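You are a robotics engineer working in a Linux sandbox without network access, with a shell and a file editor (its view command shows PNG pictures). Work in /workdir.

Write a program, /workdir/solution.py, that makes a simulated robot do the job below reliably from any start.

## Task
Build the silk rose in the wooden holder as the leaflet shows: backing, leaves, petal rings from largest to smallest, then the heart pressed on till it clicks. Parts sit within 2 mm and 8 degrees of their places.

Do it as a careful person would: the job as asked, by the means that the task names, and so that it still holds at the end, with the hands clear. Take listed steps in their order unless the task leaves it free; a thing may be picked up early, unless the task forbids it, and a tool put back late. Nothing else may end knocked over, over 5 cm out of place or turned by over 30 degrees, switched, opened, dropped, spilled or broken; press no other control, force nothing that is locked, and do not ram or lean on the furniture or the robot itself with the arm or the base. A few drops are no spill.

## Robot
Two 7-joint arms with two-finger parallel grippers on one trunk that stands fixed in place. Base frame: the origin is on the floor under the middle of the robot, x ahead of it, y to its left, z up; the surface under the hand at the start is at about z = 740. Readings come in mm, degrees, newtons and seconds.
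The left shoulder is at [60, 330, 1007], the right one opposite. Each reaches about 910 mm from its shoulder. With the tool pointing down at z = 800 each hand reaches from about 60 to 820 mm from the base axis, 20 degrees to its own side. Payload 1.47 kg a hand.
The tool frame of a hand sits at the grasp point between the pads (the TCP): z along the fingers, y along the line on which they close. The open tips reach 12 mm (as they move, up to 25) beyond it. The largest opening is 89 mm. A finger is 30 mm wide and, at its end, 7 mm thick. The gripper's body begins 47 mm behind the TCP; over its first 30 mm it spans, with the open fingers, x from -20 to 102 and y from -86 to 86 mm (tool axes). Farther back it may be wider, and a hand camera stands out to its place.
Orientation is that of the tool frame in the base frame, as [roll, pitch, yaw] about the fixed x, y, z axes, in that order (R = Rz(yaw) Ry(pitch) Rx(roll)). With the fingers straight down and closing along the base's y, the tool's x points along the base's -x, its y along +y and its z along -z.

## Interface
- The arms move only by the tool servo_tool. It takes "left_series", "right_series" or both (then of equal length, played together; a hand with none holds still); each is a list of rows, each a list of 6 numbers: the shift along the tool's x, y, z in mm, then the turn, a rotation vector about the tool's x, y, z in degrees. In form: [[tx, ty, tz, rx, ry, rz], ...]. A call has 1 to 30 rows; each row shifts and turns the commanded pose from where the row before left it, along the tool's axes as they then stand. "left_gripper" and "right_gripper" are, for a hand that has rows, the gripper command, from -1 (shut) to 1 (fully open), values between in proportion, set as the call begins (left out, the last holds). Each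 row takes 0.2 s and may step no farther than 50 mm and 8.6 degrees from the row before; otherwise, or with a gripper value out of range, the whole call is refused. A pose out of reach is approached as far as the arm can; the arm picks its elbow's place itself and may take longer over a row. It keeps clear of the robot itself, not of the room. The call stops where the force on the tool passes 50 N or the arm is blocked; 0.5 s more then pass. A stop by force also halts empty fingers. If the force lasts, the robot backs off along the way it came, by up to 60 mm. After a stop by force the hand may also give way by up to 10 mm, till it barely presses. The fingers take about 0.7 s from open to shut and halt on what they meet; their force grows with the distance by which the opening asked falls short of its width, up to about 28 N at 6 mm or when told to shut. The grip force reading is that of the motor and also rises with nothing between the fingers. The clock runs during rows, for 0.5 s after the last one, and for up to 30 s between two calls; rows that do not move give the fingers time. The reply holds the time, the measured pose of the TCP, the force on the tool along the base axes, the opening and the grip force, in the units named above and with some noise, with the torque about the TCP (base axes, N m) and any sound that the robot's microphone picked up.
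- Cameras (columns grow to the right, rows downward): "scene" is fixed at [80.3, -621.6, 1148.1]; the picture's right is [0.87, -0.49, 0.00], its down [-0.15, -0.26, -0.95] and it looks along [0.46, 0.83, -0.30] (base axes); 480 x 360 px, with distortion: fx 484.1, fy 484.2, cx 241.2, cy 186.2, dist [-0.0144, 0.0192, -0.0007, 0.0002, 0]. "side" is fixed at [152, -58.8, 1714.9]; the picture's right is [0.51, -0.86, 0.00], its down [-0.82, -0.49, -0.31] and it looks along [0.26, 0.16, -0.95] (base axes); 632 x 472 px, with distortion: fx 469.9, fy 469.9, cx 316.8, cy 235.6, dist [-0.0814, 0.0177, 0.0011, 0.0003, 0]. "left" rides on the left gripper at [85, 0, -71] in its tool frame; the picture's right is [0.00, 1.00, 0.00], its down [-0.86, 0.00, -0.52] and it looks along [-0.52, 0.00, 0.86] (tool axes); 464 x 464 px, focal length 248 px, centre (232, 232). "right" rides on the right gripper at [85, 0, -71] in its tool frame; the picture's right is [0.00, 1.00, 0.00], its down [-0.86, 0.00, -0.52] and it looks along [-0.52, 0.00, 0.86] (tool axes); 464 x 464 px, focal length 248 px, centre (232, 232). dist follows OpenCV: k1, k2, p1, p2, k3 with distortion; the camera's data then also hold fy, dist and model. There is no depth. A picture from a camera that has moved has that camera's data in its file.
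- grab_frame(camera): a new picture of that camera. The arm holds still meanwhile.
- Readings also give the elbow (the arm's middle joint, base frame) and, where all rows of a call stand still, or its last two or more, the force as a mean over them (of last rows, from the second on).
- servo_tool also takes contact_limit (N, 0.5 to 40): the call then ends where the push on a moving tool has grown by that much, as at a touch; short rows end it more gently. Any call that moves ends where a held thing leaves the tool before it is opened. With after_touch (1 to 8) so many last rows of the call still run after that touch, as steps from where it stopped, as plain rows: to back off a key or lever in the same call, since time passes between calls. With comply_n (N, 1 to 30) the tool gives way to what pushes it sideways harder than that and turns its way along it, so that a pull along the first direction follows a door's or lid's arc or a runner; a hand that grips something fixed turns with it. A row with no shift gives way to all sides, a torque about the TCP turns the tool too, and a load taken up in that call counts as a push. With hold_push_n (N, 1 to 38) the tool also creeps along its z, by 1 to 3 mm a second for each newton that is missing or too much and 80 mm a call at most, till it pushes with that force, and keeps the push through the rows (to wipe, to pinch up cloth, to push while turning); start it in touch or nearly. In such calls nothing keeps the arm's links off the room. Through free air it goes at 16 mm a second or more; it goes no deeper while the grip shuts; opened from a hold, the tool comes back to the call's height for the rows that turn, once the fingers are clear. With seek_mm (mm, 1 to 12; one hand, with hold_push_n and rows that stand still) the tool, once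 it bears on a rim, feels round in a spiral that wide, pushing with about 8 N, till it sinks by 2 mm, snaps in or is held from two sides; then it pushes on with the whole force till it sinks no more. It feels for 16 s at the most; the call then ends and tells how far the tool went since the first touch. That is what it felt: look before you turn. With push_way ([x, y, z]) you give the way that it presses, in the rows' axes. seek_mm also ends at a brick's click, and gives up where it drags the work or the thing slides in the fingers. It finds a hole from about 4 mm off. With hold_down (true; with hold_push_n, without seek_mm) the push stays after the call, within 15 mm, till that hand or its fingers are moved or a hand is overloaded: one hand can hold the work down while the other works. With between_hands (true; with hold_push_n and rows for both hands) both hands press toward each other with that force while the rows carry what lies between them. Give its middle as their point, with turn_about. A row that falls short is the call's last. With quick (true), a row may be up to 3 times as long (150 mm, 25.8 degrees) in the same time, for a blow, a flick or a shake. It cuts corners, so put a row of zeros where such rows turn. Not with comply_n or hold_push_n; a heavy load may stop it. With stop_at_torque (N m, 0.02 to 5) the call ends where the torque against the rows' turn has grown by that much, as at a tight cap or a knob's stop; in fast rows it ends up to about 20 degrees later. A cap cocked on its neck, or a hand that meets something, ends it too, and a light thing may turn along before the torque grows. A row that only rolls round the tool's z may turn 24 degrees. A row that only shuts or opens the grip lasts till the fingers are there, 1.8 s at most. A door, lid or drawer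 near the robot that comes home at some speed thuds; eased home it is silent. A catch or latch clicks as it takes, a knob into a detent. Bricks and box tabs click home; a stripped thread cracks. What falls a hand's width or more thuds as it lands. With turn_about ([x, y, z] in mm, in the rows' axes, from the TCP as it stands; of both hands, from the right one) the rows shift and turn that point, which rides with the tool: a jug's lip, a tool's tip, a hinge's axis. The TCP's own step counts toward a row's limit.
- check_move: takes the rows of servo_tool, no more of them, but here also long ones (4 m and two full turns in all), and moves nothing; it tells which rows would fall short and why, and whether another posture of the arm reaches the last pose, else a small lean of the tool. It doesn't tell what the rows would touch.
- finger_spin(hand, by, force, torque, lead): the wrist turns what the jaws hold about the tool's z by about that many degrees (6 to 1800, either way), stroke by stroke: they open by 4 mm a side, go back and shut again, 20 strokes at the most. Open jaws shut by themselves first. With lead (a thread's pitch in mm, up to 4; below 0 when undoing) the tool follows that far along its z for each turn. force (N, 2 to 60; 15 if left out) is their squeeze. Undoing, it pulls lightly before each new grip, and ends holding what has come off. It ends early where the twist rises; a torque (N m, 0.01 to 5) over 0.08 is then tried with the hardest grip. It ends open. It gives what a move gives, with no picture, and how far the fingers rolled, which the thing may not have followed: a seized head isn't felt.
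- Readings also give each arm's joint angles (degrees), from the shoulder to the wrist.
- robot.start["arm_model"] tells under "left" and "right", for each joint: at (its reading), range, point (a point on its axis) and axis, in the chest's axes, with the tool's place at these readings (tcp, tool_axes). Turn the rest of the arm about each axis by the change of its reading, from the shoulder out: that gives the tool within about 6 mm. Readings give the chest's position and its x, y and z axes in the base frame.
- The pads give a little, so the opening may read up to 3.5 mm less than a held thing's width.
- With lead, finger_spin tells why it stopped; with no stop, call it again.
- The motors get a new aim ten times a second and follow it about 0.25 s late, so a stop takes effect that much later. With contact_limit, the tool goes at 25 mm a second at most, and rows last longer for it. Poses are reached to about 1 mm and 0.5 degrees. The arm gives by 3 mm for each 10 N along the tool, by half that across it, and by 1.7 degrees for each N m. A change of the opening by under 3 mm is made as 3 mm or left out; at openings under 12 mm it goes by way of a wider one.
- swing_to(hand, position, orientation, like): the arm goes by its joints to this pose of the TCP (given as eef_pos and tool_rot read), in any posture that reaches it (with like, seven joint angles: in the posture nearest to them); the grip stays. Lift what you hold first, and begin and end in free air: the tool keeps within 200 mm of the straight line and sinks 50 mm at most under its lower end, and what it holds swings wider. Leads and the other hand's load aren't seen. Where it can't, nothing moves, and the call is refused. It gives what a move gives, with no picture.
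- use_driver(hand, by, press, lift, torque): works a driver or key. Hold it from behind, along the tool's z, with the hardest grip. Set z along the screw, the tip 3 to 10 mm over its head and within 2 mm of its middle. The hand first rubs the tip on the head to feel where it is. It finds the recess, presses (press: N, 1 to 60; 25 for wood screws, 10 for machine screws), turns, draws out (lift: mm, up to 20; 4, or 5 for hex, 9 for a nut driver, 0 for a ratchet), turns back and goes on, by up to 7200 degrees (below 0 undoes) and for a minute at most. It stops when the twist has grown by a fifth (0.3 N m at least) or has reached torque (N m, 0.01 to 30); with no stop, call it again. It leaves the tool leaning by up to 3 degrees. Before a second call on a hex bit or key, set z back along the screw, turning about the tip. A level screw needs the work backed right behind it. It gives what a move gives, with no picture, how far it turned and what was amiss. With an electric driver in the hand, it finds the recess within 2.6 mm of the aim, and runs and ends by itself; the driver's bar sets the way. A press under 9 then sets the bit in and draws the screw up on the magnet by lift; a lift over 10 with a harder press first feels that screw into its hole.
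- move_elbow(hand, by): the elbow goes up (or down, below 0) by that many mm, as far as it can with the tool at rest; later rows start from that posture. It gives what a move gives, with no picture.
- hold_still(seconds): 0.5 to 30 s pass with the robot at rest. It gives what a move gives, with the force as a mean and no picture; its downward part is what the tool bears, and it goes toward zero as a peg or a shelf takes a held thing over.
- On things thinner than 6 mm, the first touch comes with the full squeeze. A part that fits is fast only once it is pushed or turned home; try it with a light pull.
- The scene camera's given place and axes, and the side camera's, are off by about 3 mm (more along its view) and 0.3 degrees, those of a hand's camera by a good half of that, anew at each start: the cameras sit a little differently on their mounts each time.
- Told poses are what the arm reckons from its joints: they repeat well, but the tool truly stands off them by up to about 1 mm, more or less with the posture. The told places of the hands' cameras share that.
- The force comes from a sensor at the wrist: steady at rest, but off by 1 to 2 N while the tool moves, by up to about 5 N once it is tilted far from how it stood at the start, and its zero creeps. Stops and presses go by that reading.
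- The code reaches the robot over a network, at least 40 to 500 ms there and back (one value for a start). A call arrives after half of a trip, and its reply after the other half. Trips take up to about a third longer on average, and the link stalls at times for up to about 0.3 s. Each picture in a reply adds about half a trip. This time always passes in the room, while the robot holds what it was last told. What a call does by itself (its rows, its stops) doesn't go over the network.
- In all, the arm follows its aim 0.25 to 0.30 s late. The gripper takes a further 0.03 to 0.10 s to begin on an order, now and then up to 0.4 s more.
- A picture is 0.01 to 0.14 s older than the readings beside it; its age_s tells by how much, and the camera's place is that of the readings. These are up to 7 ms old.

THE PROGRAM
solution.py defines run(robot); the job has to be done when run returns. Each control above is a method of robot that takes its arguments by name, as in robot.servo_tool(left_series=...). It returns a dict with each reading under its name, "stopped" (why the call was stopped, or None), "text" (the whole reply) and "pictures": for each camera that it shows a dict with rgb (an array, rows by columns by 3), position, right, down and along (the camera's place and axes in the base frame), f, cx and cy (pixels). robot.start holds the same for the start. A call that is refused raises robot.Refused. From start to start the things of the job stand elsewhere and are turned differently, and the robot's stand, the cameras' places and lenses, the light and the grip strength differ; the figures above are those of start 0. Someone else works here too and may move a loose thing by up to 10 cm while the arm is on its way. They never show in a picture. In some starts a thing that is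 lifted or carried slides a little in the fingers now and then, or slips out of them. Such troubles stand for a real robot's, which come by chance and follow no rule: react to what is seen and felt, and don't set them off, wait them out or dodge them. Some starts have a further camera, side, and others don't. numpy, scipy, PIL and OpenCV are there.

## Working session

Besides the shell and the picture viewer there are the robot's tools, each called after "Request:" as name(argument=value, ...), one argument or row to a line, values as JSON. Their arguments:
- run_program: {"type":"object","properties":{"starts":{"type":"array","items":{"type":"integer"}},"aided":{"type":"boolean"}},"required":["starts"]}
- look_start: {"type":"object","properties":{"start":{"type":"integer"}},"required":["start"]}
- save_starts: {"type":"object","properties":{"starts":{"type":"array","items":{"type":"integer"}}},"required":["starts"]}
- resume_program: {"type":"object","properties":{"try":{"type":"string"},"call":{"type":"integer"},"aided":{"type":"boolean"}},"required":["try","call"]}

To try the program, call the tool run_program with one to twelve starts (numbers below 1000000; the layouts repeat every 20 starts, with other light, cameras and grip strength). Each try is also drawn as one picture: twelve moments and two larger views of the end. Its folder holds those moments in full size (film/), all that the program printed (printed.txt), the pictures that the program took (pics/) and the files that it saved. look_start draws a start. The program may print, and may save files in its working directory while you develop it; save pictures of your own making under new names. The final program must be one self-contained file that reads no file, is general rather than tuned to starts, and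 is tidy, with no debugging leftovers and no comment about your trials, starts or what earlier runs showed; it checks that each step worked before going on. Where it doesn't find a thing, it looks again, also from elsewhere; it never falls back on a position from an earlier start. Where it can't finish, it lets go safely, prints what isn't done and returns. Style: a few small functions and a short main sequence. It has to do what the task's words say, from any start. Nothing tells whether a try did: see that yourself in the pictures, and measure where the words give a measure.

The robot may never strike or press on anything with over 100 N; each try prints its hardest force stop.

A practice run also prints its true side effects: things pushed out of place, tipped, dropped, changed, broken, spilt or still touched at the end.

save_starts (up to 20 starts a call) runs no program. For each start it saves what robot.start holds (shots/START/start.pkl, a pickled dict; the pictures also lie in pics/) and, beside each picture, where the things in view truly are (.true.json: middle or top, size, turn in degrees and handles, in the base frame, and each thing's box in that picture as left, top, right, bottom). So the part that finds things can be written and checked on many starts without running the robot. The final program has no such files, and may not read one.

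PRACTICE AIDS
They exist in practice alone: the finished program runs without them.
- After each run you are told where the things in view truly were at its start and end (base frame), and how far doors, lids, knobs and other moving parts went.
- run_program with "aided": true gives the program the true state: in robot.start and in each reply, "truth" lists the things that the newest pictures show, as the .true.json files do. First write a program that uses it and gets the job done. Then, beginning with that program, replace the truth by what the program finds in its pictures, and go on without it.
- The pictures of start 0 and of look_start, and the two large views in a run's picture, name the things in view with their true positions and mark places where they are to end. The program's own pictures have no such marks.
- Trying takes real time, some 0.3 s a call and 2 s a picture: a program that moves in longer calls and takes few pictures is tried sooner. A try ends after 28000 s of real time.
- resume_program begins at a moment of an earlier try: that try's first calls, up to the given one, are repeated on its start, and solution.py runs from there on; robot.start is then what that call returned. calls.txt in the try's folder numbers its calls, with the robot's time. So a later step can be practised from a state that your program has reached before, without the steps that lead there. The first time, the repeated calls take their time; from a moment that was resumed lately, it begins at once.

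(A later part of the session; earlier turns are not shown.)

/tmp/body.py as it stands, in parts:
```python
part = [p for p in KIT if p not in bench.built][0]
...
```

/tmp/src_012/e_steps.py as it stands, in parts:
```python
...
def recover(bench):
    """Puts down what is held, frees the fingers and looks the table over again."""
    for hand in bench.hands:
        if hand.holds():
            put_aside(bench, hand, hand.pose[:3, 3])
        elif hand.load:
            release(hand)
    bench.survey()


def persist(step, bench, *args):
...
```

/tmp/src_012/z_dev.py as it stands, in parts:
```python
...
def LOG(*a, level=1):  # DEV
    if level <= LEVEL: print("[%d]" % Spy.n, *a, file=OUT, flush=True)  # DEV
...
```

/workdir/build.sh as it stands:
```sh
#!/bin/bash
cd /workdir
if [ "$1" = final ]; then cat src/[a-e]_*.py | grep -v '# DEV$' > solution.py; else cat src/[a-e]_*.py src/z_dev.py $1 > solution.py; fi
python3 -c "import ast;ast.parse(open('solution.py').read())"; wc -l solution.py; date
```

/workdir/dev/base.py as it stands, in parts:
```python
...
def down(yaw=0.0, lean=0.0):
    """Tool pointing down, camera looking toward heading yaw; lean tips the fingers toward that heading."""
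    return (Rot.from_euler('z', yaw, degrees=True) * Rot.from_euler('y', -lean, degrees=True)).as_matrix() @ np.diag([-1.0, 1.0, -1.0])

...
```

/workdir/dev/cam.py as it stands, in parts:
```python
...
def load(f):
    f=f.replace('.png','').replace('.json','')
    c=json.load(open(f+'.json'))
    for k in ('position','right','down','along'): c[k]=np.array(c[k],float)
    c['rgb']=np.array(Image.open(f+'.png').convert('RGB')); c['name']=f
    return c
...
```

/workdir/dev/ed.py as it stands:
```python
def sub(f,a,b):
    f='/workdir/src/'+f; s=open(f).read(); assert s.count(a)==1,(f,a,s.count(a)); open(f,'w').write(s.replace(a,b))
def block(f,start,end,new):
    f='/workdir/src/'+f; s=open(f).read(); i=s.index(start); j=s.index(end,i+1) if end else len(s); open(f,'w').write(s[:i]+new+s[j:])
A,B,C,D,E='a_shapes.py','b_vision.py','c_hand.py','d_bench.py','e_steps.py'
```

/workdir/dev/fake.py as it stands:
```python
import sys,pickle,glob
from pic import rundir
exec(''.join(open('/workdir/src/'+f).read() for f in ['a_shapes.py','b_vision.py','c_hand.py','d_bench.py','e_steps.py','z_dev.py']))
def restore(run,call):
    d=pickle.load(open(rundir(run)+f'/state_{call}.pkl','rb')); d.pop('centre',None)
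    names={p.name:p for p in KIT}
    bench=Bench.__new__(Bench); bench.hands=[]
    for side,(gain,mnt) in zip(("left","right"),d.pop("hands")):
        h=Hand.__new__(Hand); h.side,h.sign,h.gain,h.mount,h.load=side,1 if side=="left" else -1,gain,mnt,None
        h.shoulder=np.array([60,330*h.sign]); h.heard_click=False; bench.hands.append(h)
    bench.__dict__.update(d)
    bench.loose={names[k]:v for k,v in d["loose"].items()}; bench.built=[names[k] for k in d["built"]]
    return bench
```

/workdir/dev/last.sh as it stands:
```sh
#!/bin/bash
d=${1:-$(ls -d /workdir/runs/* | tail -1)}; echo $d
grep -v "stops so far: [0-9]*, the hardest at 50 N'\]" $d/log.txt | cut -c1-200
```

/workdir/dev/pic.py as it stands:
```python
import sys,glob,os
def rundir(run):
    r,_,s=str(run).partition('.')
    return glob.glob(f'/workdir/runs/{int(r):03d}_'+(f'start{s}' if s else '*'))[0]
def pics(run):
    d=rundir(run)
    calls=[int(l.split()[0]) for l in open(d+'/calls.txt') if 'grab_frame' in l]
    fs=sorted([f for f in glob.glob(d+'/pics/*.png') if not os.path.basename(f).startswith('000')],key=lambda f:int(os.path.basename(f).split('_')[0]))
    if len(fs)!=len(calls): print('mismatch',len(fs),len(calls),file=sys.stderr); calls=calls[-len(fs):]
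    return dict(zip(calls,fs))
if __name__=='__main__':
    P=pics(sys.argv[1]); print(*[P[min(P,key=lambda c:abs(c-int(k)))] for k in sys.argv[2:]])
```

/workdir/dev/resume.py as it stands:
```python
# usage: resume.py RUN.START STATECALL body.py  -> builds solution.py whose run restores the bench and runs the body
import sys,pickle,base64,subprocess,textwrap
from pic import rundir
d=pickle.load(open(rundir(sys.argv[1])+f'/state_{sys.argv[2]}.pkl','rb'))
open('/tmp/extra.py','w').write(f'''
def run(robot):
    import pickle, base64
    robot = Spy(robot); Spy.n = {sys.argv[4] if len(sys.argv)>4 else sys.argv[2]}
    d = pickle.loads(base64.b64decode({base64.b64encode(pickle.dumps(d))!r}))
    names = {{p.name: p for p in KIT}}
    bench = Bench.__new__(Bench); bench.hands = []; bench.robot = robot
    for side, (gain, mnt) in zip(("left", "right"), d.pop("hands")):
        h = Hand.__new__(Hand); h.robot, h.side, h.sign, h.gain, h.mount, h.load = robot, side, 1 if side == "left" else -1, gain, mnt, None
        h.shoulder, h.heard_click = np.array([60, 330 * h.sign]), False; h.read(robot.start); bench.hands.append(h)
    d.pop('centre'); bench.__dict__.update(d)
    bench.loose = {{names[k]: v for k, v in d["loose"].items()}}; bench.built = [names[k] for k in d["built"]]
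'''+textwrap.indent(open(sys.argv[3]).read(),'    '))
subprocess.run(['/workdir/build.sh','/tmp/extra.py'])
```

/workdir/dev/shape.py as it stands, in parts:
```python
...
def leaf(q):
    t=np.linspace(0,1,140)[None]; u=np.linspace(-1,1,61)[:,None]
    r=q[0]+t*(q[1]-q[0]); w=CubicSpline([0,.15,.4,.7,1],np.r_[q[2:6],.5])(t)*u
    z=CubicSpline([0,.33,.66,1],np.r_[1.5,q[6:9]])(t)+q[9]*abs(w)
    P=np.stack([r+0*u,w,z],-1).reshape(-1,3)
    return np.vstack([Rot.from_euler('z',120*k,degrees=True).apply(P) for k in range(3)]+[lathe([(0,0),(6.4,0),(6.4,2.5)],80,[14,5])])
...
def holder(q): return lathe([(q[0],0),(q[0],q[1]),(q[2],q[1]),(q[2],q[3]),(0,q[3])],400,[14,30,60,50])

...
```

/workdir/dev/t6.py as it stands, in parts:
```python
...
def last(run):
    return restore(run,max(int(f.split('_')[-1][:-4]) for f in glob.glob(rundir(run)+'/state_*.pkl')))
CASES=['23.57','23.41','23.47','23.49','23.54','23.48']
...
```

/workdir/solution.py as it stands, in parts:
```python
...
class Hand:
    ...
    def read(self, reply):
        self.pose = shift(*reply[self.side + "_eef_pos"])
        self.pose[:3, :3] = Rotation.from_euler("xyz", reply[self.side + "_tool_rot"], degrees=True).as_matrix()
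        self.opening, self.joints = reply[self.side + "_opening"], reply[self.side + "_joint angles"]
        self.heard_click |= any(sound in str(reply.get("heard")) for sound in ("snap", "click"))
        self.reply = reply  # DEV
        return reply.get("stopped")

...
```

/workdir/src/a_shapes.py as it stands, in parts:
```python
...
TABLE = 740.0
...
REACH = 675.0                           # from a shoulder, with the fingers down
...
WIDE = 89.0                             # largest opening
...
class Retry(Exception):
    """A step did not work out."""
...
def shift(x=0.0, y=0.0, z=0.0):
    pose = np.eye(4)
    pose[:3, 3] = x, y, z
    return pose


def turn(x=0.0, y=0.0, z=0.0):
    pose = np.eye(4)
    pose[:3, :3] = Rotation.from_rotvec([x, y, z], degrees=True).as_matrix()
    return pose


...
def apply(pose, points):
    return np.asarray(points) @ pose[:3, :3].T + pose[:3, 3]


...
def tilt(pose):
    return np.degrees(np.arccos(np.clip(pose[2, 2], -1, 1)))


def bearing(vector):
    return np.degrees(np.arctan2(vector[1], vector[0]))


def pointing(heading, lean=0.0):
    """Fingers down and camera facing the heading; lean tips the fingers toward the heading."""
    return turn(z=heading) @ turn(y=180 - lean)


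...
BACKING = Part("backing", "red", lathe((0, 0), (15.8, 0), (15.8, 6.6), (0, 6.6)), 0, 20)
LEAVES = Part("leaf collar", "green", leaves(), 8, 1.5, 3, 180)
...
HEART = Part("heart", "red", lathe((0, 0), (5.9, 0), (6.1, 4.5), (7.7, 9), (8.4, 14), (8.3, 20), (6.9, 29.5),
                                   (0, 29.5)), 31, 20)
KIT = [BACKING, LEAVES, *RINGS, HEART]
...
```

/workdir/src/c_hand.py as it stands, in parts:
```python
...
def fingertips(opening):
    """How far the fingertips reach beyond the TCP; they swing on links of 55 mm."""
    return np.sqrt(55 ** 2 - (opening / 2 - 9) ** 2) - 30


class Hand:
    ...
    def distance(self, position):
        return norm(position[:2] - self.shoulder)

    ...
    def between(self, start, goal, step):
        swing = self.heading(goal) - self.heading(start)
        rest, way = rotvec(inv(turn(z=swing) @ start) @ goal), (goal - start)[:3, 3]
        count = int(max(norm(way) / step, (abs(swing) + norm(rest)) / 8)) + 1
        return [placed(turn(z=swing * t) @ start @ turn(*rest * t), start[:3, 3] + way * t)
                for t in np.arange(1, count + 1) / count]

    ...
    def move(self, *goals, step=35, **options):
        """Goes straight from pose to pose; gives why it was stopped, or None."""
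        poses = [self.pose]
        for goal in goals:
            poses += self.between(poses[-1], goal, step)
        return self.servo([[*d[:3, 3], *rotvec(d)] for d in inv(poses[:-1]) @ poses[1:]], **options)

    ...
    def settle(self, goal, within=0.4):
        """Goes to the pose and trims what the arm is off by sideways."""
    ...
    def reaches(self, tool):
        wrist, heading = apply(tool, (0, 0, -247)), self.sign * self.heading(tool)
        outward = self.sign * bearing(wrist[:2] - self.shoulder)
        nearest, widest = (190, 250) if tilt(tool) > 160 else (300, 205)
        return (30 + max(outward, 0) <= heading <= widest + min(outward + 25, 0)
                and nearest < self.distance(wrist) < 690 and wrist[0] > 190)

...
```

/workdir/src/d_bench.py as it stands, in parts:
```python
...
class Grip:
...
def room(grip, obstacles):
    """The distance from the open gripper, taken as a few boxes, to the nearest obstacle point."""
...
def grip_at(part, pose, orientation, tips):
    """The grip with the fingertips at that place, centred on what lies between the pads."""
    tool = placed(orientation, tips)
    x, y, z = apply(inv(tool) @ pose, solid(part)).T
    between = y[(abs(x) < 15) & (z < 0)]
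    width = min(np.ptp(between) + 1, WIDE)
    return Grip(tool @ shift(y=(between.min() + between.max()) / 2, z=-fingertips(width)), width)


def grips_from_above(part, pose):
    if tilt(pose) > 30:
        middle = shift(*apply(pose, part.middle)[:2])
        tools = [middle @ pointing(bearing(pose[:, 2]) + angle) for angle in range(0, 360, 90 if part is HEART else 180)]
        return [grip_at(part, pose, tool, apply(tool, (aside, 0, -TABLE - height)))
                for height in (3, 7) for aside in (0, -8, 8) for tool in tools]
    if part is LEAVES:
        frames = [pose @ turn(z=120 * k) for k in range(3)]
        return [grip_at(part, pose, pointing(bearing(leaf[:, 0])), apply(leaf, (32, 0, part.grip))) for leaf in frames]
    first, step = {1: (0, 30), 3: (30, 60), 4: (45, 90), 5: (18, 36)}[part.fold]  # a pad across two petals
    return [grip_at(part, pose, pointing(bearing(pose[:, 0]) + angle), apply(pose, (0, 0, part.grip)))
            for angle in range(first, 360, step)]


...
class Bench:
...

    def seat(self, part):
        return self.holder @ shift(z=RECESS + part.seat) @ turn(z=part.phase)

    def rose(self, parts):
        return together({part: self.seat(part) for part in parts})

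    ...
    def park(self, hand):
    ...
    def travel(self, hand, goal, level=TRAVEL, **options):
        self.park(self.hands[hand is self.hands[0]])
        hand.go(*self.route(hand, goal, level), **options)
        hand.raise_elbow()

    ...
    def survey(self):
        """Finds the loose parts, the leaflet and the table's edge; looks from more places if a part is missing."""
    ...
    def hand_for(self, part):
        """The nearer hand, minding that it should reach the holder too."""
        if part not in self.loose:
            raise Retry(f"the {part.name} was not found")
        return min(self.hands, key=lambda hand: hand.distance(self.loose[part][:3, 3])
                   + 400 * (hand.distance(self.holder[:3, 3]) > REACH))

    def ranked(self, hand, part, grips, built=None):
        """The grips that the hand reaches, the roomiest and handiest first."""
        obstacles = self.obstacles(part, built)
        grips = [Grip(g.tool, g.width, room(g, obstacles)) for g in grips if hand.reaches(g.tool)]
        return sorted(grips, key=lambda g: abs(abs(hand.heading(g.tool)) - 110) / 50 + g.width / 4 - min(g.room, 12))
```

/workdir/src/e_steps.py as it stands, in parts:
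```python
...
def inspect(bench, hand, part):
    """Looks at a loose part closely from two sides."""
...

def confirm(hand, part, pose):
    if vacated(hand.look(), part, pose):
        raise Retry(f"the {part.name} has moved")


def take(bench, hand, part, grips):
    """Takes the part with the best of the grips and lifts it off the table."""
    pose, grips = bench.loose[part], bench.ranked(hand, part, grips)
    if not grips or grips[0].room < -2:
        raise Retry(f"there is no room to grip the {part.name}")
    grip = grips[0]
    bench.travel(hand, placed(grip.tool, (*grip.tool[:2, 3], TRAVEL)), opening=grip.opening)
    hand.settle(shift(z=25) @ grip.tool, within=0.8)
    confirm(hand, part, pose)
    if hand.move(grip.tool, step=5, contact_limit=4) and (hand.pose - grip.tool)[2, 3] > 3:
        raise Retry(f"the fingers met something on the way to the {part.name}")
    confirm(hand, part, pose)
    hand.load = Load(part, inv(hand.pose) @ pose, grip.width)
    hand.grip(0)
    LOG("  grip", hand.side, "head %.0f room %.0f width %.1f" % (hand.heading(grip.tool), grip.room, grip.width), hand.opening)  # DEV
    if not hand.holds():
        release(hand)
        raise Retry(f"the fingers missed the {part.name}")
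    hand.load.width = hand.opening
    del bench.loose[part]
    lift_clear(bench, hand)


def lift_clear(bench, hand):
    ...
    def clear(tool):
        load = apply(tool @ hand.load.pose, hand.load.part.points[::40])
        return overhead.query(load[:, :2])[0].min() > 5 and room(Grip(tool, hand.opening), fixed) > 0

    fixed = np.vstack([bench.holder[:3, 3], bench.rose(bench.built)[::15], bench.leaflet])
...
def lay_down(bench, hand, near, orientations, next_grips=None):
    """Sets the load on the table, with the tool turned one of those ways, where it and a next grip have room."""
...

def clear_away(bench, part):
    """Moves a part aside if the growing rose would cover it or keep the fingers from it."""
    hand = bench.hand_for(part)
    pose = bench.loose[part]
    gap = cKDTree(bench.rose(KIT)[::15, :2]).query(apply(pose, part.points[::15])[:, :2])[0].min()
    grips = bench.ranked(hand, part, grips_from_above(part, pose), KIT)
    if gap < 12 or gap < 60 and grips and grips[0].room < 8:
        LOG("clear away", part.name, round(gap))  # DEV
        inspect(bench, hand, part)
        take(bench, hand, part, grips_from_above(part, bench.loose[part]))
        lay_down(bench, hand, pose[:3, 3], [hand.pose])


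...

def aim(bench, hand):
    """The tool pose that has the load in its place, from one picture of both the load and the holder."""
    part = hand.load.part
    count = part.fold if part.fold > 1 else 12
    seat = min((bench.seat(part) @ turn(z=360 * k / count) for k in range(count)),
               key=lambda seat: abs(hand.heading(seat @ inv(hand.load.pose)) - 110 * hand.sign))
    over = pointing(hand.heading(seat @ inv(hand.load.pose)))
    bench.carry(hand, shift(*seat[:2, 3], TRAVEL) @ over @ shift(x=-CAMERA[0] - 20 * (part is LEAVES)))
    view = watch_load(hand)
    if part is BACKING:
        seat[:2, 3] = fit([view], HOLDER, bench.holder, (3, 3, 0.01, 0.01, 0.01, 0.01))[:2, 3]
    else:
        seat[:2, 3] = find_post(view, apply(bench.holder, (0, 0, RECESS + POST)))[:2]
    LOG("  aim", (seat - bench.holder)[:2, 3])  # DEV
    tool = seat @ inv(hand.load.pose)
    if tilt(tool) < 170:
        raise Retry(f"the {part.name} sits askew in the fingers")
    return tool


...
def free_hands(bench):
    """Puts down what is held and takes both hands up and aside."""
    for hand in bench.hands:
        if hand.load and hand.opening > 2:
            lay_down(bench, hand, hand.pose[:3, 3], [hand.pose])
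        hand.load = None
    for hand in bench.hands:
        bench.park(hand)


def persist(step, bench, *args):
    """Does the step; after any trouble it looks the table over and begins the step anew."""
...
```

View /workdir/v/a.png

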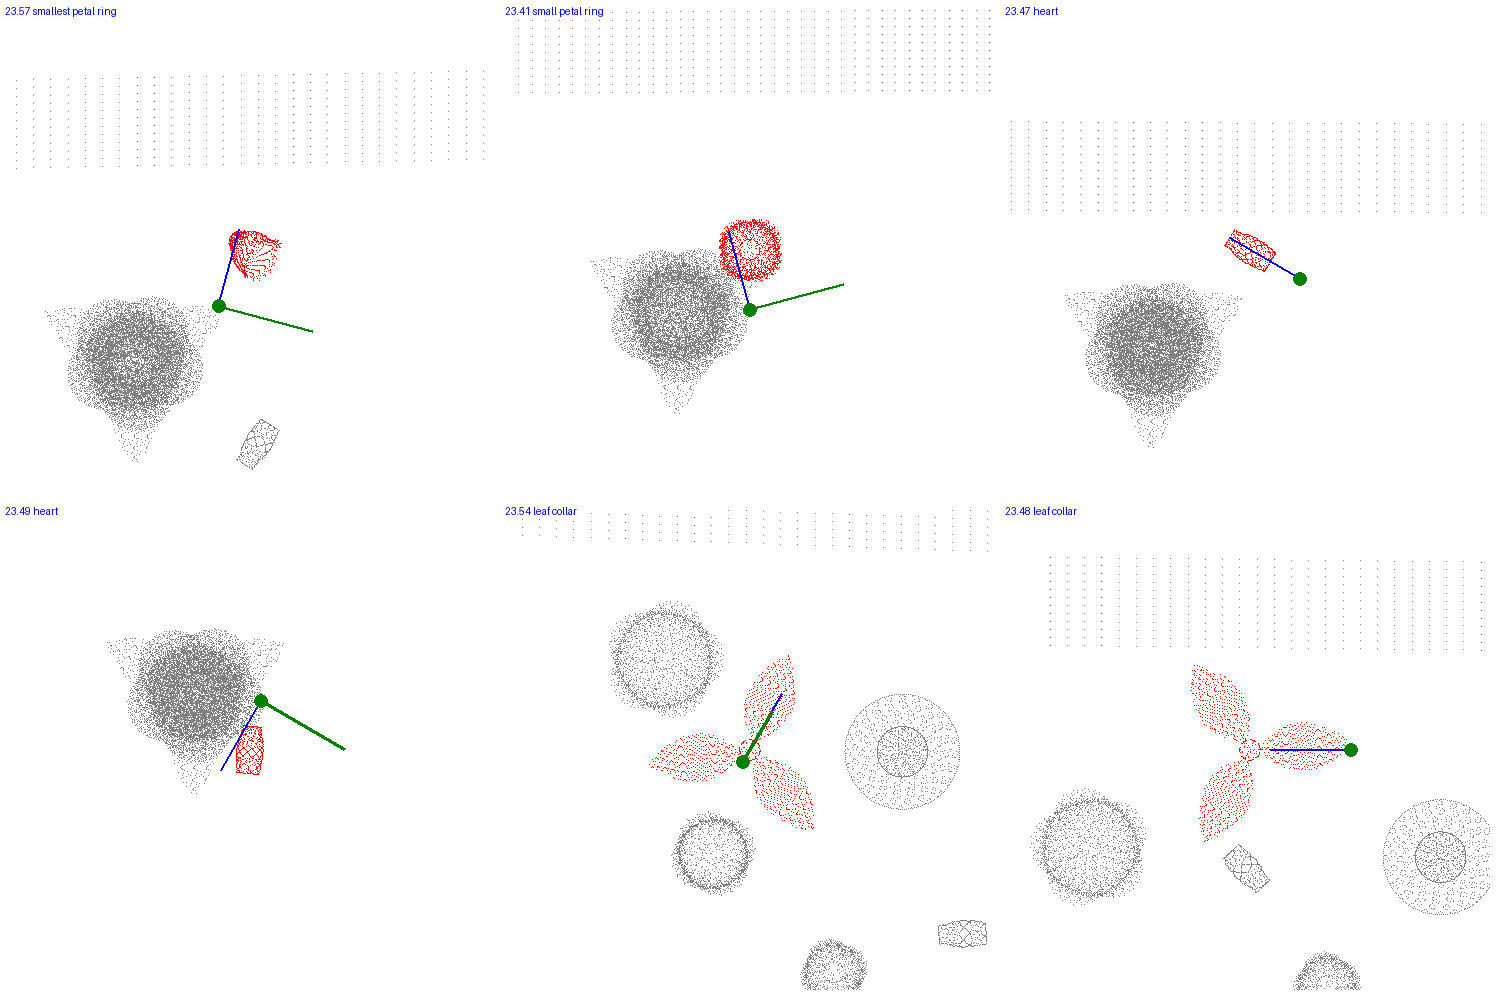

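```bash
cd /workdir/dev && cp -r ../src ../dev/src_v1 && cat > /tmp/e.py <<'E'
import sys; sys.path.insert(0,'/workdir/dev')
from ed import *
block(C,'def grips_from_above',None,'''def each_leaf(pose):
    return [pose @ turn(z=120 * k) for k in range(3)]


def grips_from_above(part, pose):
    def tips(frame, x):  # an upturned ring can only be held by its rim, right at the table
        point = apply(frame, (x, 0, part.grip))
        return point if tilt(pose) < 90 else np.r_[point[:2], TABLE - 2]

    if 30 < tilt(pose) < 150:
        middle, step = shift(*apply(pose, part.middle)[:2]), 90 if part is HEART else 180
        tools = [middle @ pointing(bearing(pose[:, 2]) + angle) for angle in range(0, 360, step)]
        return [grip_at(part, pose, tool, apply(tool, (aside, 0, -TABLE - height)))
                for height in (3, 7) for aside in (0, -8, 8) for tool in tools]
    if part is LEAVES:
        return [grip_at(part, pose, pointing(bearing(leaf[:, 0])), tips(leaf, 32)) for leaf in each_leaf(pose)]
    first, step = {1: (0, 30), 3: (30, 60), 4: (45, 90), 5: (18, 36)}[part.fold]  # a pad across two petals
    return [grip_at(part, pose, pointing(bearing(pose[:, 0]) + angle), tips(pose, 0))
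            for angle in range(first, 360, step)]


def grips_to_right(part, pose):
    """Grips on a fallen part that keep the pads off the table before and after a quarter turn."""
    waist = apply(pose, (0, 0, 0 if part is BACKING else min(part.grip, 17.5)))
    if part is LEAVES:
        holds = [(apply(leaf, (30, 0, 5)), bearing(leaf[:, 0])) for leaf in each_leaf(pose)]
    elif tilt(pose) < 150:
        holds = [(waist, bearing(pose[:, 2]))]
    elif part is HEART:
        holds = [(waist, heading) for heading in range(0, 360, 30)]
    else:
        return grips_from_above(part, pose)
    grips = []
    for waist, heading in holds:
        for tool in (pointing(heading, -55), pointing(heading + 180, 35)):
            edge = tool[:3, 0] * np.sign(tool[2, 0])
            grips.append(grip_at(part, pose, tool, waist + edge * max(0, 15 - (waist[2] - TABLE - 2) / edge[2])))
    return grips


def grips_all_round(part, pose):
    """Grips from any side and at any slant, good enough to move a part by."""
    spots = [apply(leaf, (50, 0, 0)) for leaf in each_leaf(pose)] if part is LEAVES else [apply(pose, part.middle)]
    tools = [pointing(heading, lean) for lean in (0, -20, 20, 35, -40, -55) for heading in range(0, 360, 15)]
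    return [grip_at(part, pose, tool, np.r_[spot[:2] + 6 * tool[:2, 2], TABLE + 2 + 15 * abs(tool[2, 0])])
            for spot in spots for tool in tools]
''')
sub(C,'''    width = min(np.ptp(between) + 1, WIDE)
    return Grip(tool @ shift(y=(between.min() + between.max()) / 2, z=-fingertips(width)), width)''',
'''    low, high = (between.min(), between.max()) if len(between) else (-WIDE, WIDE)
    width = min(high - low + 1, WIDE)
    return Grip(tool @ shift(y=(low + high) / 2, z=-fingertips(width)), width)''')
sub(D,'''    def ranked(self, hand, part, grips, built=None):
        """The grips that the hand reaches, the roomiest and handiest first."""
        obstacles = self.obstacles(part, built)
        grips = [Grip(g.tool, g.width, room(g, obstacles)) for g in grips if hand.reaches(g.tool)]
        return sorted(grips, key=lambda g: abs(abs(hand.heading(g.tool)) - 110) / 50 + g.width / 4 - min(g.room, 12))''',
'''    def ranked(self, hand, part, grips, least=-np.inf, built=None):
        """The grips that the hand reaches and that have that much room, the roomiest and handiest first."""
        obstacles = self.obstacles(part, built)
        grips = [Grip(g.tool, g.width, room(g, obstacles)) for g in grips if hand.reaches(g.tool)]
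        return sorted((g for g in grips if g.room > least),
                      key=lambda g: abs(abs(hand.heading(g.tool)) - 110) / 50 + g.width / 4 - min(g.room, 12))''')
sub(D,'''    def seat(self, part):''','''    def other(self, hand):
        return self.hands[hand is self.hands[0]]

    def seat(self, part):''')
sub(D,'self.park(self.hands[hand is self.hands[0]])','self.park(self.other(hand))')
block(E,'def take(','    confirm(hand, part, pose)\n    hand.load =','''def take(bench, hand, part, grip):
    """Takes the part with that grip and lifts it off the table."""
    pose = bench.loose[part]
    bench.travel(hand, grip.tool @ shift(z=-70), opening=grip.opening)
    hand.settle(grip.tool @ shift(z=-25), within=0.8)
    confirm(hand, part, pose)
    if hand.move(grip.tool, step=5, contact_limit=4) and (inv(hand.pose) @ grip.tool)[2, 3] > 3:
        hand.move(grip.tool @ shift(z=-70))
        raise Retry(f"the fingers met something on the way to the {part.name}")
''')
sub(E,'''        return overhead.query(load[:, :2])[0].min() > 5 and room(Grip(tool, hand.opening), fixed) > 0
''','''        return (overhead.query(load[:, :2])[0].min() > 5
                and all(room(Grip(shift(z=z) @ tool, hand.opening), fixed) > 0 for z in (0, 20, 40)))
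''')
block(E,'def clear_away','def aim(','''def move_aside(bench, hand, part):
    """Moves a part to open table, if need be with the other hand or a slanting grip."""
    pose = bench.loose[part]
    for least, kind, hand in product((2, -3), (grips_from_above, grips_all_round), (hand, bench.other(hand))):
        for grip in bench.ranked(hand, part, kind(part, pose), least):
            LOG("  aside", kind.__name__, "lean %.0f" % (180 - tilt(grip.tool)))  # DEV
            take(bench, hand, part, grip)
            return lay_down(bench, hand, pose[:3, 3], [hand.pose])
    raise Retry(f"there is no room to grip the {part.name}")


def clear_away(bench, part):
    """Moves a part aside if the growing rose would cover it or keep the fingers from it."""
    hand = bench.hand_for(part)
    pose = bench.loose[part]
    gap = cKDTree(bench.rose(KIT)[::15, :2]).query(apply(pose, part.points[::15])[:, :2])[0].min()
    if gap < 12 or gap < 60 and not bench.ranked(hand, part, grips_from_above(part, pose), 8, KIT):
        LOG("clear away", part.name, round(gap))  # DEV
        inspect(bench, hand, part)
        move_aside(bench, hand, part)


def stand_up(bench, hand):
    """Turns the load as near to upright as the table lets the hand lean, and sets it down."""
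    leans = range(-int(np.clip(42 + hand.load.part.radius, 58, 82)), 39)
    lean = min(leans, key=lambda lean: tilt(pointing(0, lean) @ hand.load.pose))
    lay_down(bench, hand, hand.pose[:3, 3], [pointing(hand.sign * heading, lean) for heading in (110, 60, 160)])


def fetch(bench, part):
    """Gives a hand that holds the part upright and reaches the holder."""
    for _ in range(6):
        hand = bench.hand_for(part)
        inspect(bench, hand, part)
        pose = bench.loose[part]
        fallen = tilt(pose) > 30
        righting = bench.ranked(hand, part, grips_to_right(part, pose), 7) if fallen else []
        grips = righting or bench.ranked(hand, part, grips_from_above(part, pose), 2)
        if not grips:
            move_aside(bench, hand, part)
            continue
        take(bench, hand, part, grips[0])
        if righting:
            stand_up(bench, hand)
        elif fallen:  # lay it so that the arm can get at it
            ways = [pointing(hand.sign * heading) for heading in (130, 80, 180, 40, 230)]
            lay_down(bench, hand, pose[:3, 3], ways, grips_to_right)
        elif hand.distance(bench.centre) > REACH:  # pass it to the other hand
            lay_down(bench, hand, apply(bench.holder, (-150, 0, 0)), [hand.pose])
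        else:
            return hand
    raise Retry(f"the {part.name} does not stay upright")


''')
sub(E,'''        if hand.load and hand.opening > 2:
            lay_down(bench, hand, hand.pose[:3, 3], [hand.pose])
''','''        if hand.load:
            hand.grip(0)
            if hand.opening > 2:
                lay_down(bench, hand, hand.pose[:3, 3], [hand.pose])
''')
E
python3 /tmp/e.py && grep -n "def release" -A6 ../src/e_steps.py; grep -n "DROP heart" ../runs/023_start49/log.txt; sed -n '/\[40[0-9]\]/,/\[424\]/p' ../runs/023_start49/log.txt | cut -c1-160; for s in 57 47 49 54; do ls ../runs/023_start$s/*.pkl | sed 's/.*_//;s/.pkl//' | sort -n | tail -2 | tr '\n' ' '; echo; done
```

```text
[405]   grip right head -90 room 83 width 31.5 31.6
[408]   held [ 0.6 -0.9 -0.6] yaw -2.1 tilt 0.5 0.80 31.6 [490.5 -30.4 833.9] yaw 135.5 tilt 0.9 [([491.0, -31.0, 846.0], 150.0, 0, [833.0, 860.0])]
[408]   post area 41
[408]   aim [-0.5  0.3]
[412]   lowered [-0.1  0.7  6.7] entry 13.5 [0.4, 0.4, 1.0]
[413]     [([467.0, 50.0, 810.0], 152.0, 1, [797.0, 824.0])]
[419]     after [([467.0, 50.0, 805.0], 152.0, 0, [791.0, 818.0])]
[419]   post area 40
[419]   rim 0.288 5
[424] heart [446.2  14.1 748.6] yaw 169.5 tilt 90.0 0.67 moved 2 [([429.0, 16.0, 750.0], -99.0, 92, [735.0, 765.0])]
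339 467 
486 624 
419 630 
121 247 Traceback (most recent call last):
  File "/tmp/e.py", line 3, in <module>
    block(C,'def grips_from_above',None,'''def each_leaf(pose):
    ~~~~~^^^^^^^^^^^^^^^^^^^^^^^^^^^^^^^^^^^^^^^^^^^^^^^^^^^^^^
        return [pose @ turn(z=120 * k) for k in range(3)]
        ^^^^^^^^^^^^^^^^^^^^^^^^^^^^^^^^^^^^^^^^^^^^^^^^^
    ...<43 lines>...
                for spot in spots for tool in tools]
                ^^^^^^^^^^^^^^^^^^^^^^^^^^^^^^^^^^^^
    ''')
    ^^^^
  File "/workdir/dev/ed.py", line 4, in block
    f='/workdir/src/'+f; s=open(f).read(); i=s.index(start); j=s.index(end,i+1) if end else len(s); open(f,'w').write(s[:i]+new+s[j:])
                                             ~~~~~~~^^^^^^^
ValueError: substring not found
```

```bash
cd /workdir/dev && sed -i 's/^block(C,/block(D,/; s/^sub(C,/sub(D,/' /tmp/e.py && python3 /tmp/e.py && cat > /tmp/body.py <<'E'
part = [p for p in KIT if p not in bench.built][0]
free_hands(bench); bench.survey()
LOG("RESULT", persist(mount, bench, part))
E
python3 resume.py 23.57 339 /tmp/body.py 354
```

```text
1029 solution.py
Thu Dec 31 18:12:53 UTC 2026Traceback (most recent call last):
  File "/tmp/e.py", line 55, in <module>
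    sub(D,'''    def ranked(self, hand, part, grips, built=None):
    ~~~^^^^^^^^^^^^^^^^^^^^^^^^^^^^^^^^^^^^^^^^^^^^^^^^^^^^^^^^^^
            """The grips that the hand reaches, the roomiest and handiest first."""
            ^^^^^^^^^^^^^^^^^^^^^^^^^^^^^^^^^^^^^^^^^^^^^^^^^^^^^^^^^^^^^^^^^^^^^^^
    ...<7 lines>...
            return sorted((g for g in grips if g.room > least),
            ^^^^^^^^^^^^^^^^^^^^^^^^^^^^^^^^^^^^^^^^^^^^^^^^^^^
                          key=lambda g: abs(abs(hand.heading(g.tool)) - 110) / 50 + g.width / 4 - min(g.room, 12))''')
                          ^^^^^^^^^^^^^^^^^^^^^^^^^^^^^^^^^^^^^^^^^^^^^^^^^^^^^^^^^^^^^^^^^^^^^^^^^^^^^^^^^^^^^^^^^^^^
  File "/workdir/dev/ed.py", line 2, in sub
    f='/workdir/src/'+f; s=open(f).read(); assert s.count(a)==1,(f,a,s.count(a)); open(f,'w').write(s.replace(a,b))
                                                  ^^^^^^^^^^^^^
AssertionError: ('/workdir/src/d_bench.py', '    def ranked(self, hand, part, grips, built=None):\n        """The grips that the hand reaches, the roomiest and handiest first."""\n        obstacles = self.obstacles(part, built)\n        grips = [Grip(g.tool, g.width, room(g, obstacles)) for g in grips if hand.reaches(g.tool)]\n        return sorted(grips, key=lambda g: abs(abs(hand.heading(g.tool)) - 110) / 50 + g.width / 4 - min(g.room, 12))', 0)
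```

Request:
resume_program(
  try="023_start57",
  call=354,
  aided=true,
)

```text
start 57: the program crashed; ended at 690 s after 0 calls; force stops 0; side effects: none; picture: runs/029_start57/film.png
truly, at the start (base frame, mm): brooch backing middle [300.0, 27.0, 760.0], turned 45.0 degrees; leaf collar middle [388.0, 306.0, 747.0], turned -61.0 degrees; largest petal ring middle [336.0, -147.0, 750.0], turned 24.0 degrees; large petal ring middle [294.0, 124.0, 752.0], turned -26.0 degrees; medium petal ring middle [478.0, 22.0, 753.0], turned 176.0 degrees; smallish petal ring middle [349.0, 438.0, 754.0], turned 151.0 degrees; small petal ring middle [488.0, 114.0, 754.0], turned -162.0 degrees; smallest petal ring middle [477.0, -71.0, 753.0], turned -15.0 degrees; rose heart middle [366.0, 22.0, 750.0], turned -32.0 degrees; leaflet middle [632.0, 81.0, 873.0], turned -89.0 degrees; large yellow ribbon reel middle [662.0, -350.0, 753.0], turned -70.0 degrees
truly, at the end (base frame, mm): brooch backing middle [417.0, 101.0, 785.0], turned 39.0 degrees; leaf collar middle [426.0, 113.0, 780.0], turned 144.0 degrees; largest petal ring middle [418.0, 100.0, 785.0], turned 48.0 degrees; large petal ring middle [417.0, 101.0, 791.0], turned -92.0 degrees; medium petal ring middle [418.0, 101.0, 795.0], turned -162.0 degrees; smallish petal ring middle [417.0, 101.0, 799.0], turned -90.0 degrees; small petal ring middle [417.0, 101.0, 802.0], turned -179.0 degrees; smallest petal ring middle [486.0, 27.0, 753.0], turned -148.0 degrees; rose heart middle [366.0, 22.0, 750.0], turned -32.0 degrees; leaflet middle [632.0, 81.0, 873.0], turned -89.0 degrees; brown stock box middle [662.0, 550.0, 769.0], turned -91.0 degrees; large yellow ribbon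 reel middle [662.0, -350.0, 753.0], turned -70.0 degrees
Traceback (most recent call last):
  File "solution.py", line 1002, in run
    bench = Bench.__new__(Bench); bench.hands = []; bench.robot = robot
            ^^^^^
NameError: name 'Bench' is not defined. Did you mean: 'fetch'?
```

```bash
cd /workdir/dev && ./last.sh; python3 resume.py 23.48 94 /tmp/body.py 109
```

```text
/workdir/runs/029_start57
1029 solution.py
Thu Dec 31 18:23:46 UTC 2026
```

Request:
resume_program(
  try="023_start48",
  call=109,
  aided=true,
)

```text
start 48: the program crashed; ended at 261 s after 0 calls; force stops 0; side effects: none; picture: runs/030_start48/film.png
truly, at the start (base frame, mm): brooch backing middle [357.0, 238.0, 760.0], turned -90.0 degrees; leaf collar middle [395.0, 76.0, 747.0], turned 120.0 degrees; largest petal ring middle [488.0, -235.0, 750.0], turned 41.0 degrees; large petal ring middle [523.0, 319.0, 752.0], turned -104.0 degrees; medium petal ring middle [436.0, -117.0, 753.0], turned -103.0 degrees; smallish petal ring middle [619.0, 425.0, 754.0], turned -104.0 degrees; small petal ring middle [568.0, 125.0, 754.0], turned -5.0 degrees; smallest petal ring middle [362.0, -88.0, 753.0], turned 68.0 degrees; rose heart middle [512.0, 220.0, 750.0], turned 44.0 degrees; leaflet middle [720.0, 137.0, 873.0], turned -87.0 degrees
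truly, at the end (base frame, mm): brooch backing middle [516.0, 100.0, 785.0], turned -49.0 degrees; leaf collar middle [582.0, 188.0, 753.0], turned -168.0 degrees; largest petal ring middle [488.0, -235.0, 750.0], turned 41.0 degrees; large petal ring middle [523.0, 319.0, 752.0], turned -104.0 degrees; medium petal ring middle [436.0, -117.0, 753.0], turned -103.0 degrees; smallish petal ring middle [619.0, 425.0, 754.0], turned -104.0 degrees; small petal ring middle [437.0, 170.0, 754.0], turned -6.0 degrees; smallest petal ring middle [362.0, -88.0, 753.0], turned 68.0 degrees; rose heart middle [510.0, 222.0, 750.0], turned 127.0 degrees; leaflet middle [720.0, 137.0, 873.0], turned -87.0 degrees; large yellow ribbon reel middle [762.0, -350.0, 753.0], turned -70.0 degrees; brown stock box middle [762.0, 550.0, 769.0], turned -91.0 degrees
Traceback (most recent call last):
  File "solution.py", line 1002, in run
    bench = Bench.__new__(Bench); bench.hands = []; bench.robot = robot
            ^^^^^
NameError: name 'Bench' is not defined. Did you mean: 'fetch'?
```

```bash
cd /workdir/dev && ./last.sh; python3 resume.py 23.54 121 /tmp/body.py 137
```

```text
/workdir/runs/030_start48
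1029 solution.py
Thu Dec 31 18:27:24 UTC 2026
```

Request:
resume_program(
  try="023_start54",
  call=137,
  aided=true,
)

```text
start 54: the program crashed; ended at 302 s after 0 calls; force stops 0; side effects: none; picture: runs/031_start54/film.png
truly, at the start (base frame, mm): brooch backing middle [316.0, -49.0, 760.0], turned 146.0 degrees; leaf collar middle [311.0, 251.0, 747.0], turned 108.0 degrees; largest petal ring middle [435.0, -163.0, 750.0], turned -85.0 degrees; large petal ring middle [474.0, 198.0, 752.0], turned 13.0 degrees; medium petal ring middle [432.0, -22.0, 753.0], turned 22.0 degrees; smallish petal ring middle [360.0, 81.0, 754.0], turned -140.0 degrees; small petal ring middle [279.0, 92.0, 754.0], turned 3.0 degrees; smallest petal ring middle [514.0, -259.0, 753.0], turned 43.0 degrees; rose heart middle [304.0, 11.0, 750.0], turned -88.0 degrees; leaflet middle [639.0, 77.0, 873.0], turned -92.0 degrees; large yellow ribbon reel middle [662.0, -400.0, 753.0], turned -70.0 degrees
truly, at the end (base frame, mm): brooch backing middle [416.0, 50.0, 785.0], turned 140.0 degrees; leaf collar middle [432.0, 139.0, 747.0], turned 68.0 degrees; largest petal ring middle [435.0, -163.0, 750.0], turned -85.0 degrees; large petal ring middle [474.0, 198.0, 752.0], turned 13.0 degrees; medium petal ring middle [314.0, -158.0, 753.0], turned 22.0 degrees; smallish petal ring middle [353.0, 168.0, 754.0], turned -118.0 degrees; small petal ring middle [279.0, 92.0, 754.0], turned 3.0 degrees; smallest petal ring middle [514.0, -259.0, 753.0], turned 43.0 degrees; rose heart middle [304.0, 11.0, 750.0], turned -88.0 degrees; leaflet middle [639.0, 77.0, 873.0], turned -92.0 degrees; large yellow ribbon reel middle [662.0, -400.0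, 753.0], turned -70.0 degrees; brown stock box middle [662.0, 500.0, 769.0], turned -91.0 degrees
Traceback (most recent call last):
  File "solution.py", line 1002, in run
    bench = Bench.__new__(Bench); bench.hands = []; bench.robot = robot
            ^^^^^
NameError: name 'Bench' is not defined. Did you mean: 'fetch'?
```

```bash
cd /workdir/dev && ./last.sh; python3 resume.py 23.49 419 /tmp/body.py 419
```

```text
/workdir/runs/031_start54
1029 solution.py
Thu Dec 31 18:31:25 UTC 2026
```

Request:
resume_program(
  try="023_start49",
  call=419,
  aided=true,
)

```text
start 49: the program crashed; ended at 767 s after 0 calls; force stops 0; side effects: none; picture: runs/032_start49/film.png
truly, at the start (base frame, mm): brooch backing middle [379.0, -118.0, 760.0], turned -65.0 degrees; leaf collar middle [418.0, 400.0, 747.0], turned 77.0 degrees; largest petal ring middle [646.0, -256.0, 750.0], turned -80.0 degrees; large petal ring middle [344.0, 1.0, 752.0], turned 83.0 degrees; medium petal ring middle [479.0, -227.0, 753.0], turned 124.0 degrees; smallish petal ring middle [473.0, 272.0, 754.0], turned 8.0 degrees; small petal ring middle [496.0, 147.0, 754.0], turned -157.0 degrees; smallest petal ring middle [378.0, -188.0, 753.0], turned 132.0 degrees; rose heart middle [426.0, 23.0, 750.0], turned 167.0 degrees; large yellow ribbon reel middle [712.0, -400.0, 753.0], turned -70.0 degrees; leaflet middle [666.0, 48.0, 873.0], turned -93.0 degrees
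truly, at the end (base frame, mm): brooch backing middle [467.0, 50.0, 785.0], turned 163.0 degrees; leaf collar middle [475.0, 37.0, 780.0], turned 32.0 degrees; largest petal ring middle [465.0, 50.0, 785.0], turned -93.0 degrees; large petal ring middle [467.0, 49.0, 791.0], turned 54.0 degrees; medium petal ring middle [467.0, 49.0, 795.0], turned -164.0 degrees; smallish petal ring middle [466.0, 50.0, 799.0], turned 0.0 degrees; small petal ring middle [467.0, 50.0, 802.0], turned -90.0 degrees; smallest petal ring middle [467.0, 50.0, 805.0], turned 152.0 degrees; rose heart middle [429.0, 16.0, 750.0], turned -99.0 degrees; leaflet middle [680.0, 59.0, 873.0], turned -89.0 degrees; brown stock box middle [712.0, 500.0, 769.0], turned -91.0 degrees; large yellow ribbon reel middle [712.0, -400.0, 753.0], turned -70.0 degrees
Traceback (most recent call last):
  File "solution.py", line 1002, in run
    bench = Bench.__new__(Bench); bench.hands = []; bench.robot = robot
            ^^^^^
NameError: name 'Bench' is not defined. Did you mean: 'fetch'?
```

```bash
cd /workdir/dev && ./last.sh
```

```text
/workdir/runs/032_start49
```

```bash
cd /workdir/dev && cp src_v1/* ../src/ && python3 - <<'E'
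s=open('/tmp/e.py').read()
s=s.replace("block(D,'def grips_from_above',None,","block(D,'def grips_from_above','\\n\\n# ------',")
open('/tmp/e.py','w').write(s)
E
python3 /tmp/e.py && ../build.sh && grep -c "class Bench" ../solution.py; head -22 ../runs/023_start49/log.txt | cut -c1-200
```

```text
1129 solution.py
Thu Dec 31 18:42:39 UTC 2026
1
[0] holder [470.6  51.8 740. ] yaw 0.0 tilt 0.0 0.8347445387992084 [[61.0, -22.7, -22.0, 116.7, -8.4, 84.6, -138.7], [76.7, -23.0, -64.7, 119.2, -21.8, 72.3, -159.2]]
[9] cal left [ 1.4 -2.1  0.2] [467.9  49.4 740. ] yaw 0.5 tilt 0.0 0.71
[19] cal right [ 0.5 -1.4 -1. ] [466.7  49.5 740. ] yaw -0.5 tilt 0.0 0.82
[30] survey missing [] low 0.78 leaflet [ 563.7 -159.4  740.   583.3  262.4  740. ] 374
[30] clear away heart 0
[35] heart [442.7  19.3 748.3] yaw 54.0 tilt 90.0 0.87 moved 1 [([426.0, 23.0, 750.0], 167.0, 92, [739.0, 761.0])]
[41]   grip left head 167 room 0 width 17.8 20.4
[44]   laid [440.4 -43.5 748.2] yaw 54.0 tilt 90.0 head 168 room 17 -0.2
[51] backing [ 378.9 -118.6  740. ] yaw -4.0 tilt 0.0 0.89 moved 0 [([379.0, -118.0, 760.0], -65.0, 0, [740.0, 779.0])]
[57]   grip right head -124 room 27 width 5.4 4.8
[61] DROP backing [408.0, -54.4, 851.0] 0.0
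[61] short [ 34.2  -3.2 -24.1] yaw -1.2 tilt 0.2 [423.4 -23.6 875. ] -120.69897908727484 [34.9, 5.0, 3.6, 131.8, -0.7, 43.4, -19.2]
[61] RETRY mount the right hand did not arrive: dropped
[74] survey missing [] low 0.77 leaflet [ 563.7 -159.4  740.   583.2  262.4  740. ] 375
[78] backing [398.5 -99.8 739.6] yaw 4.5 tilt 0.0 0.87 moved 0 [([399.0, -99.0, 760.0], 165.0, 0, [740.0, 780.0])]
[84]   grip right head -116 room 37 width 5.4 4.8
[87]   held [-0.3  0.2  0.5] yaw -0.5 tilt 0.5 0.81 4.8 [423.7 -22.9 830.7] yaw -0.9 tilt 0.8 [([424.0, -22.0, 850.0], 160.0, 0, [830.0, 870.0])]
[87]   aim [-0.   0.1]
[95]   lowered [ 0.2 -0.2  1.3] entry 3 [0.2, 0.3, 0.5]
[96]     [([467.0, 50.0, 785.0], 163.0, 0, [765.0, 805.0])]
[102]     after [([467.0, 50.0, 785.0], 163.0, 0, [765.0, 805.0])]
[102]   post area 94
```

```bash
cd /workdir/dev && cat > /tmp/body.py <<'E'
part = [p for p in KIT if p not in bench.built][0]
free_hands(bench); bench.survey()
LOG("RESULT", persist(mount, bench, part))
E
cat > t8.py <<'E'
from t6 import *
for run in CASES:
    b=last(run); part=[p for p in KIT if p not in b.built][0]; pose=b.loose[part]; hand=b.hand_for(part)
    print(run,part.name,[(round(g.room),round(hand.heading(g.tool))) for g in b.ranked(hand,part,grips_to_right(part,pose),7)] if tilt(pose)>30 else '',end=' ')
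    for least, kind, hand in product((2, -3), (grips_from_above, grips_all_round), (hand, b.other(hand))):
        G=b.ranked(hand, part, kind(part, pose), least)
        if G: g=G[0]; print(least,kind.__name__,hand.side,round(g.room),round(g.width),round(hand.heading(g.tool)),round(tilt(g.tool))); break
E
OMP_NUM_THREADS=1 python3 t8.py; python3 resume.py 23.49 419 /tmp/body.py 419
```

```text
23.57 smallest petal ring [] 2 grips_all_round left 9 32 90 145
23.41 small petal ring [] 2 grips_all_round right 4 40 -60 125
23.47 heart [] -3 grips_from_above right 2 31 -31 180
23.49 heart [] 2 grips_all_round left 6 33 60 145
23.54 leaf collar  2 grips_all_round left 6 30 75 160
23.48 leaf collar [] 2 grips_from_above left 8 31 153 180
1144 solution.py
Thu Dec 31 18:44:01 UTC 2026
```

Request:
resume_program(
  try="023_start49",
  call=419,
  aided=true,
)

```text
start 49: the program ran to its end; ended at 927 s after 88 calls; force stops 0; side effects: none; picture: runs/033_start49/film.png
truly, at the start (base frame, mm): brooch backing middle [379.0, -118.0, 760.0], turned -65.0 degrees; leaf collar middle [418.0, 400.0, 747.0], turned 77.0 degrees; largest petal ring middle [646.0, -256.0, 750.0], turned -80.0 degrees; large petal ring middle [344.0, 1.0, 752.0], turned 83.0 degrees; medium petal ring middle [479.0, -227.0, 753.0], turned 124.0 degrees; smallish petal ring middle [473.0, 272.0, 754.0], turned 8.0 degrees; small petal ring middle [496.0, 147.0, 754.0], turned -157.0 degrees; smallest petal ring middle [378.0, -188.0, 753.0], turned 132.0 degrees; rose heart middle [426.0, 23.0, 750.0], turned 167.0 degrees; large yellow ribbon reel middle [712.0, -400.0, 753.0], turned -70.0 degrees; leaflet middle [666.0, 48.0, 873.0], turned -93.0 degrees
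truly, at the end (base frame, mm): brooch backing middle [467.0, 50.0, 785.0], turned 164.0 degrees; leaf collar middle [475.0, 37.0, 780.0], turned 33.0 degrees; largest petal ring middle [466.0, 50.0, 785.0], turned -92.0 degrees; large petal ring middle [468.0, 49.0, 791.0], turned 55.0 degrees; medium petal ring middle [468.0, 49.0, 795.0], turned -163.0 degrees; smallish petal ring middle [467.0, 50.0, 799.0], turned 1.0 degrees; small petal ring middle [467.0, 50.0, 802.0], turned -89.0 degrees; smallest petal ring middle [467.0, 50.0, 805.0], turned 153.0 degrees; rose heart middle [467.0, 50.0, 812.0], turned -33.0 degrees; leaflet middle [680.0, 59.0, 873.0], turned -89.0 degrees; brown stock box middle [712.0, 500.0, 769.0], turned -91.0 degrees
```

```bash
cd /workdir/dev && ./last.sh
```

```text
/workdir/runs/033_start49
[429] survey missing [] low 0.82 leaflet [ 589.6 -153.6  740.   585.8  266.4  740. ] 400
[434] heart [446.1  14.  748.6] yaw 164.3 tilt 90.0 0.69 moved 2 [([429.0, 16.0, 750.0], -99.0, 92, [735.0, 765.0])]
[434]   aside grips_all_round lean 35
[441]   grip left head 60 room 5 width 33.2 32.8
[441]   draw [-6.9 -7.3]
[445]   laid [441.  -41.9 748.7] yaw -68.4 tilt 90.1 head 60 room 40 0.3
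[452] heart [440.8 -40.1 748.8] yaw -8.1 tilt 90.0 0.86 moved 2 [([425.0, -38.0, 750.0], -99.0, 92, [736.0, 764.0])]
[458]   grip right head -95 room 7 width 30.5 32.0
[461]   laid [ 437.5 -110.2  748.9] yaw -124.9 tilt 90.0 head -130 room 19 0.5
[467] heart [ 443.8 -103.2  749.1] yaw 32.5 tilt 90.0 0.86 moved 9 [([431.0, -93.0, 750.0], 57.0, 92, [736.0, 764.0])]
[473]   grip right head -39 room 22 width 17.7 20.0
[476]   laid [426.4 -80.  740.1] yaw 119.8 tilt 0.3 head -60 room 45 0.1
[482] heart [427.9 -81.1 739.6] yaw -2.5 tilt 0.3 0.82 moved 2 [([428.0, -81.0, 756.0], -34.0, 0, [740.0, 772.0])]
[488]   grip right head -122 room 20 width 17.5 19.6
[491]   held [0.2 0.5 0.2] yaw -1.3 tilt 0.8 0.56 19.6 [423.3 -22.9 831.3] yaw -1.8 tilt 0.8 [([423.0, -23.0, 847.0], -32.0, 1, [831.0, 863.0])]
[491]   post area 48
[491]   aim [-0.2 -0.4]
[494]   lowered [0.5 0.3 2.1] entry 8.5 [0.2, 0.6, 1.2]
[495]     [([466.0, 49.0, 814.0], -30.0, 1, [798.0, 830.0])]
[506]    ! ['heard: snap']
[506] pressed 8 [ 0.2 -0.4 -0.2] [ 1.1  0.3 -1.4]
[507] RESULT True
```

```bash
cd /workdir/dev && python3 - <<'E'
from ed import *
sub(E,"product((2, -3),","product((2, 0, -3),")
E
python3 resume.py 23.48 94 /tmp/body.py 109
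```

```text
1144 solution.py
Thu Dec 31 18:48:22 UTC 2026
```

Request:
resume_program(
  try="023_start48",
  call=109,
  aided=true,
)

```text
start 48: the program ran to its end; ended at 426 s after 75 calls; force stops 0; side effects: none; picture: runs/034_start48/film.png
truly, at the start (base frame, mm): brooch backing middle [357.0, 238.0, 760.0], turned -90.0 degrees; leaf collar middle [395.0, 76.0, 747.0], turned 120.0 degrees; largest petal ring middle [488.0, -235.0, 750.0], turned 41.0 degrees; large petal ring middle [523.0, 319.0, 752.0], turned -104.0 degrees; medium petal ring middle [436.0, -117.0, 753.0], turned -103.0 degrees; smallish petal ring middle [619.0, 425.0, 754.0], turned -104.0 degrees; small petal ring middle [568.0, 125.0, 754.0], turned -5.0 degrees; smallest petal ring middle [362.0, -88.0, 753.0], turned 68.0 degrees; rose heart middle [512.0, 220.0, 750.0], turned 44.0 degrees; leaflet middle [720.0, 137.0, 873.0], turned -87.0 degrees
truly, at the end (base frame, mm): brooch backing middle [517.0, 101.0, 785.0], turned -48.0 degrees; leaf collar middle [525.0, 114.0, 780.0], turned 150.0 degrees; largest petal ring middle [488.0, -235.0, 750.0], turned 41.0 degrees; large petal ring middle [523.0, 319.0, 752.0], turned -104.0 degrees; medium petal ring middle [436.0, -117.0, 753.0], turned -103.0 degrees; smallish petal ring middle [619.0, 425.0, 754.0], turned -104.0 degrees; small petal ring middle [437.0, 170.0, 754.0], turned -6.0 degrees; smallest petal ring middle [362.0, -88.0, 753.0], turned 68.0 degrees; rose heart middle [484.0, 251.0, 750.0], turned -53.0 degrees; leaflet middle [720.0, 137.0, 873.0], turned -87.0 degrees; large yellow ribbon reel middle [762.0, -350.0, 753.0], turned -70.0 degrees; brown stock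 box middle [762.0, 550.0, 769.0], turned -91.0 degrees
```

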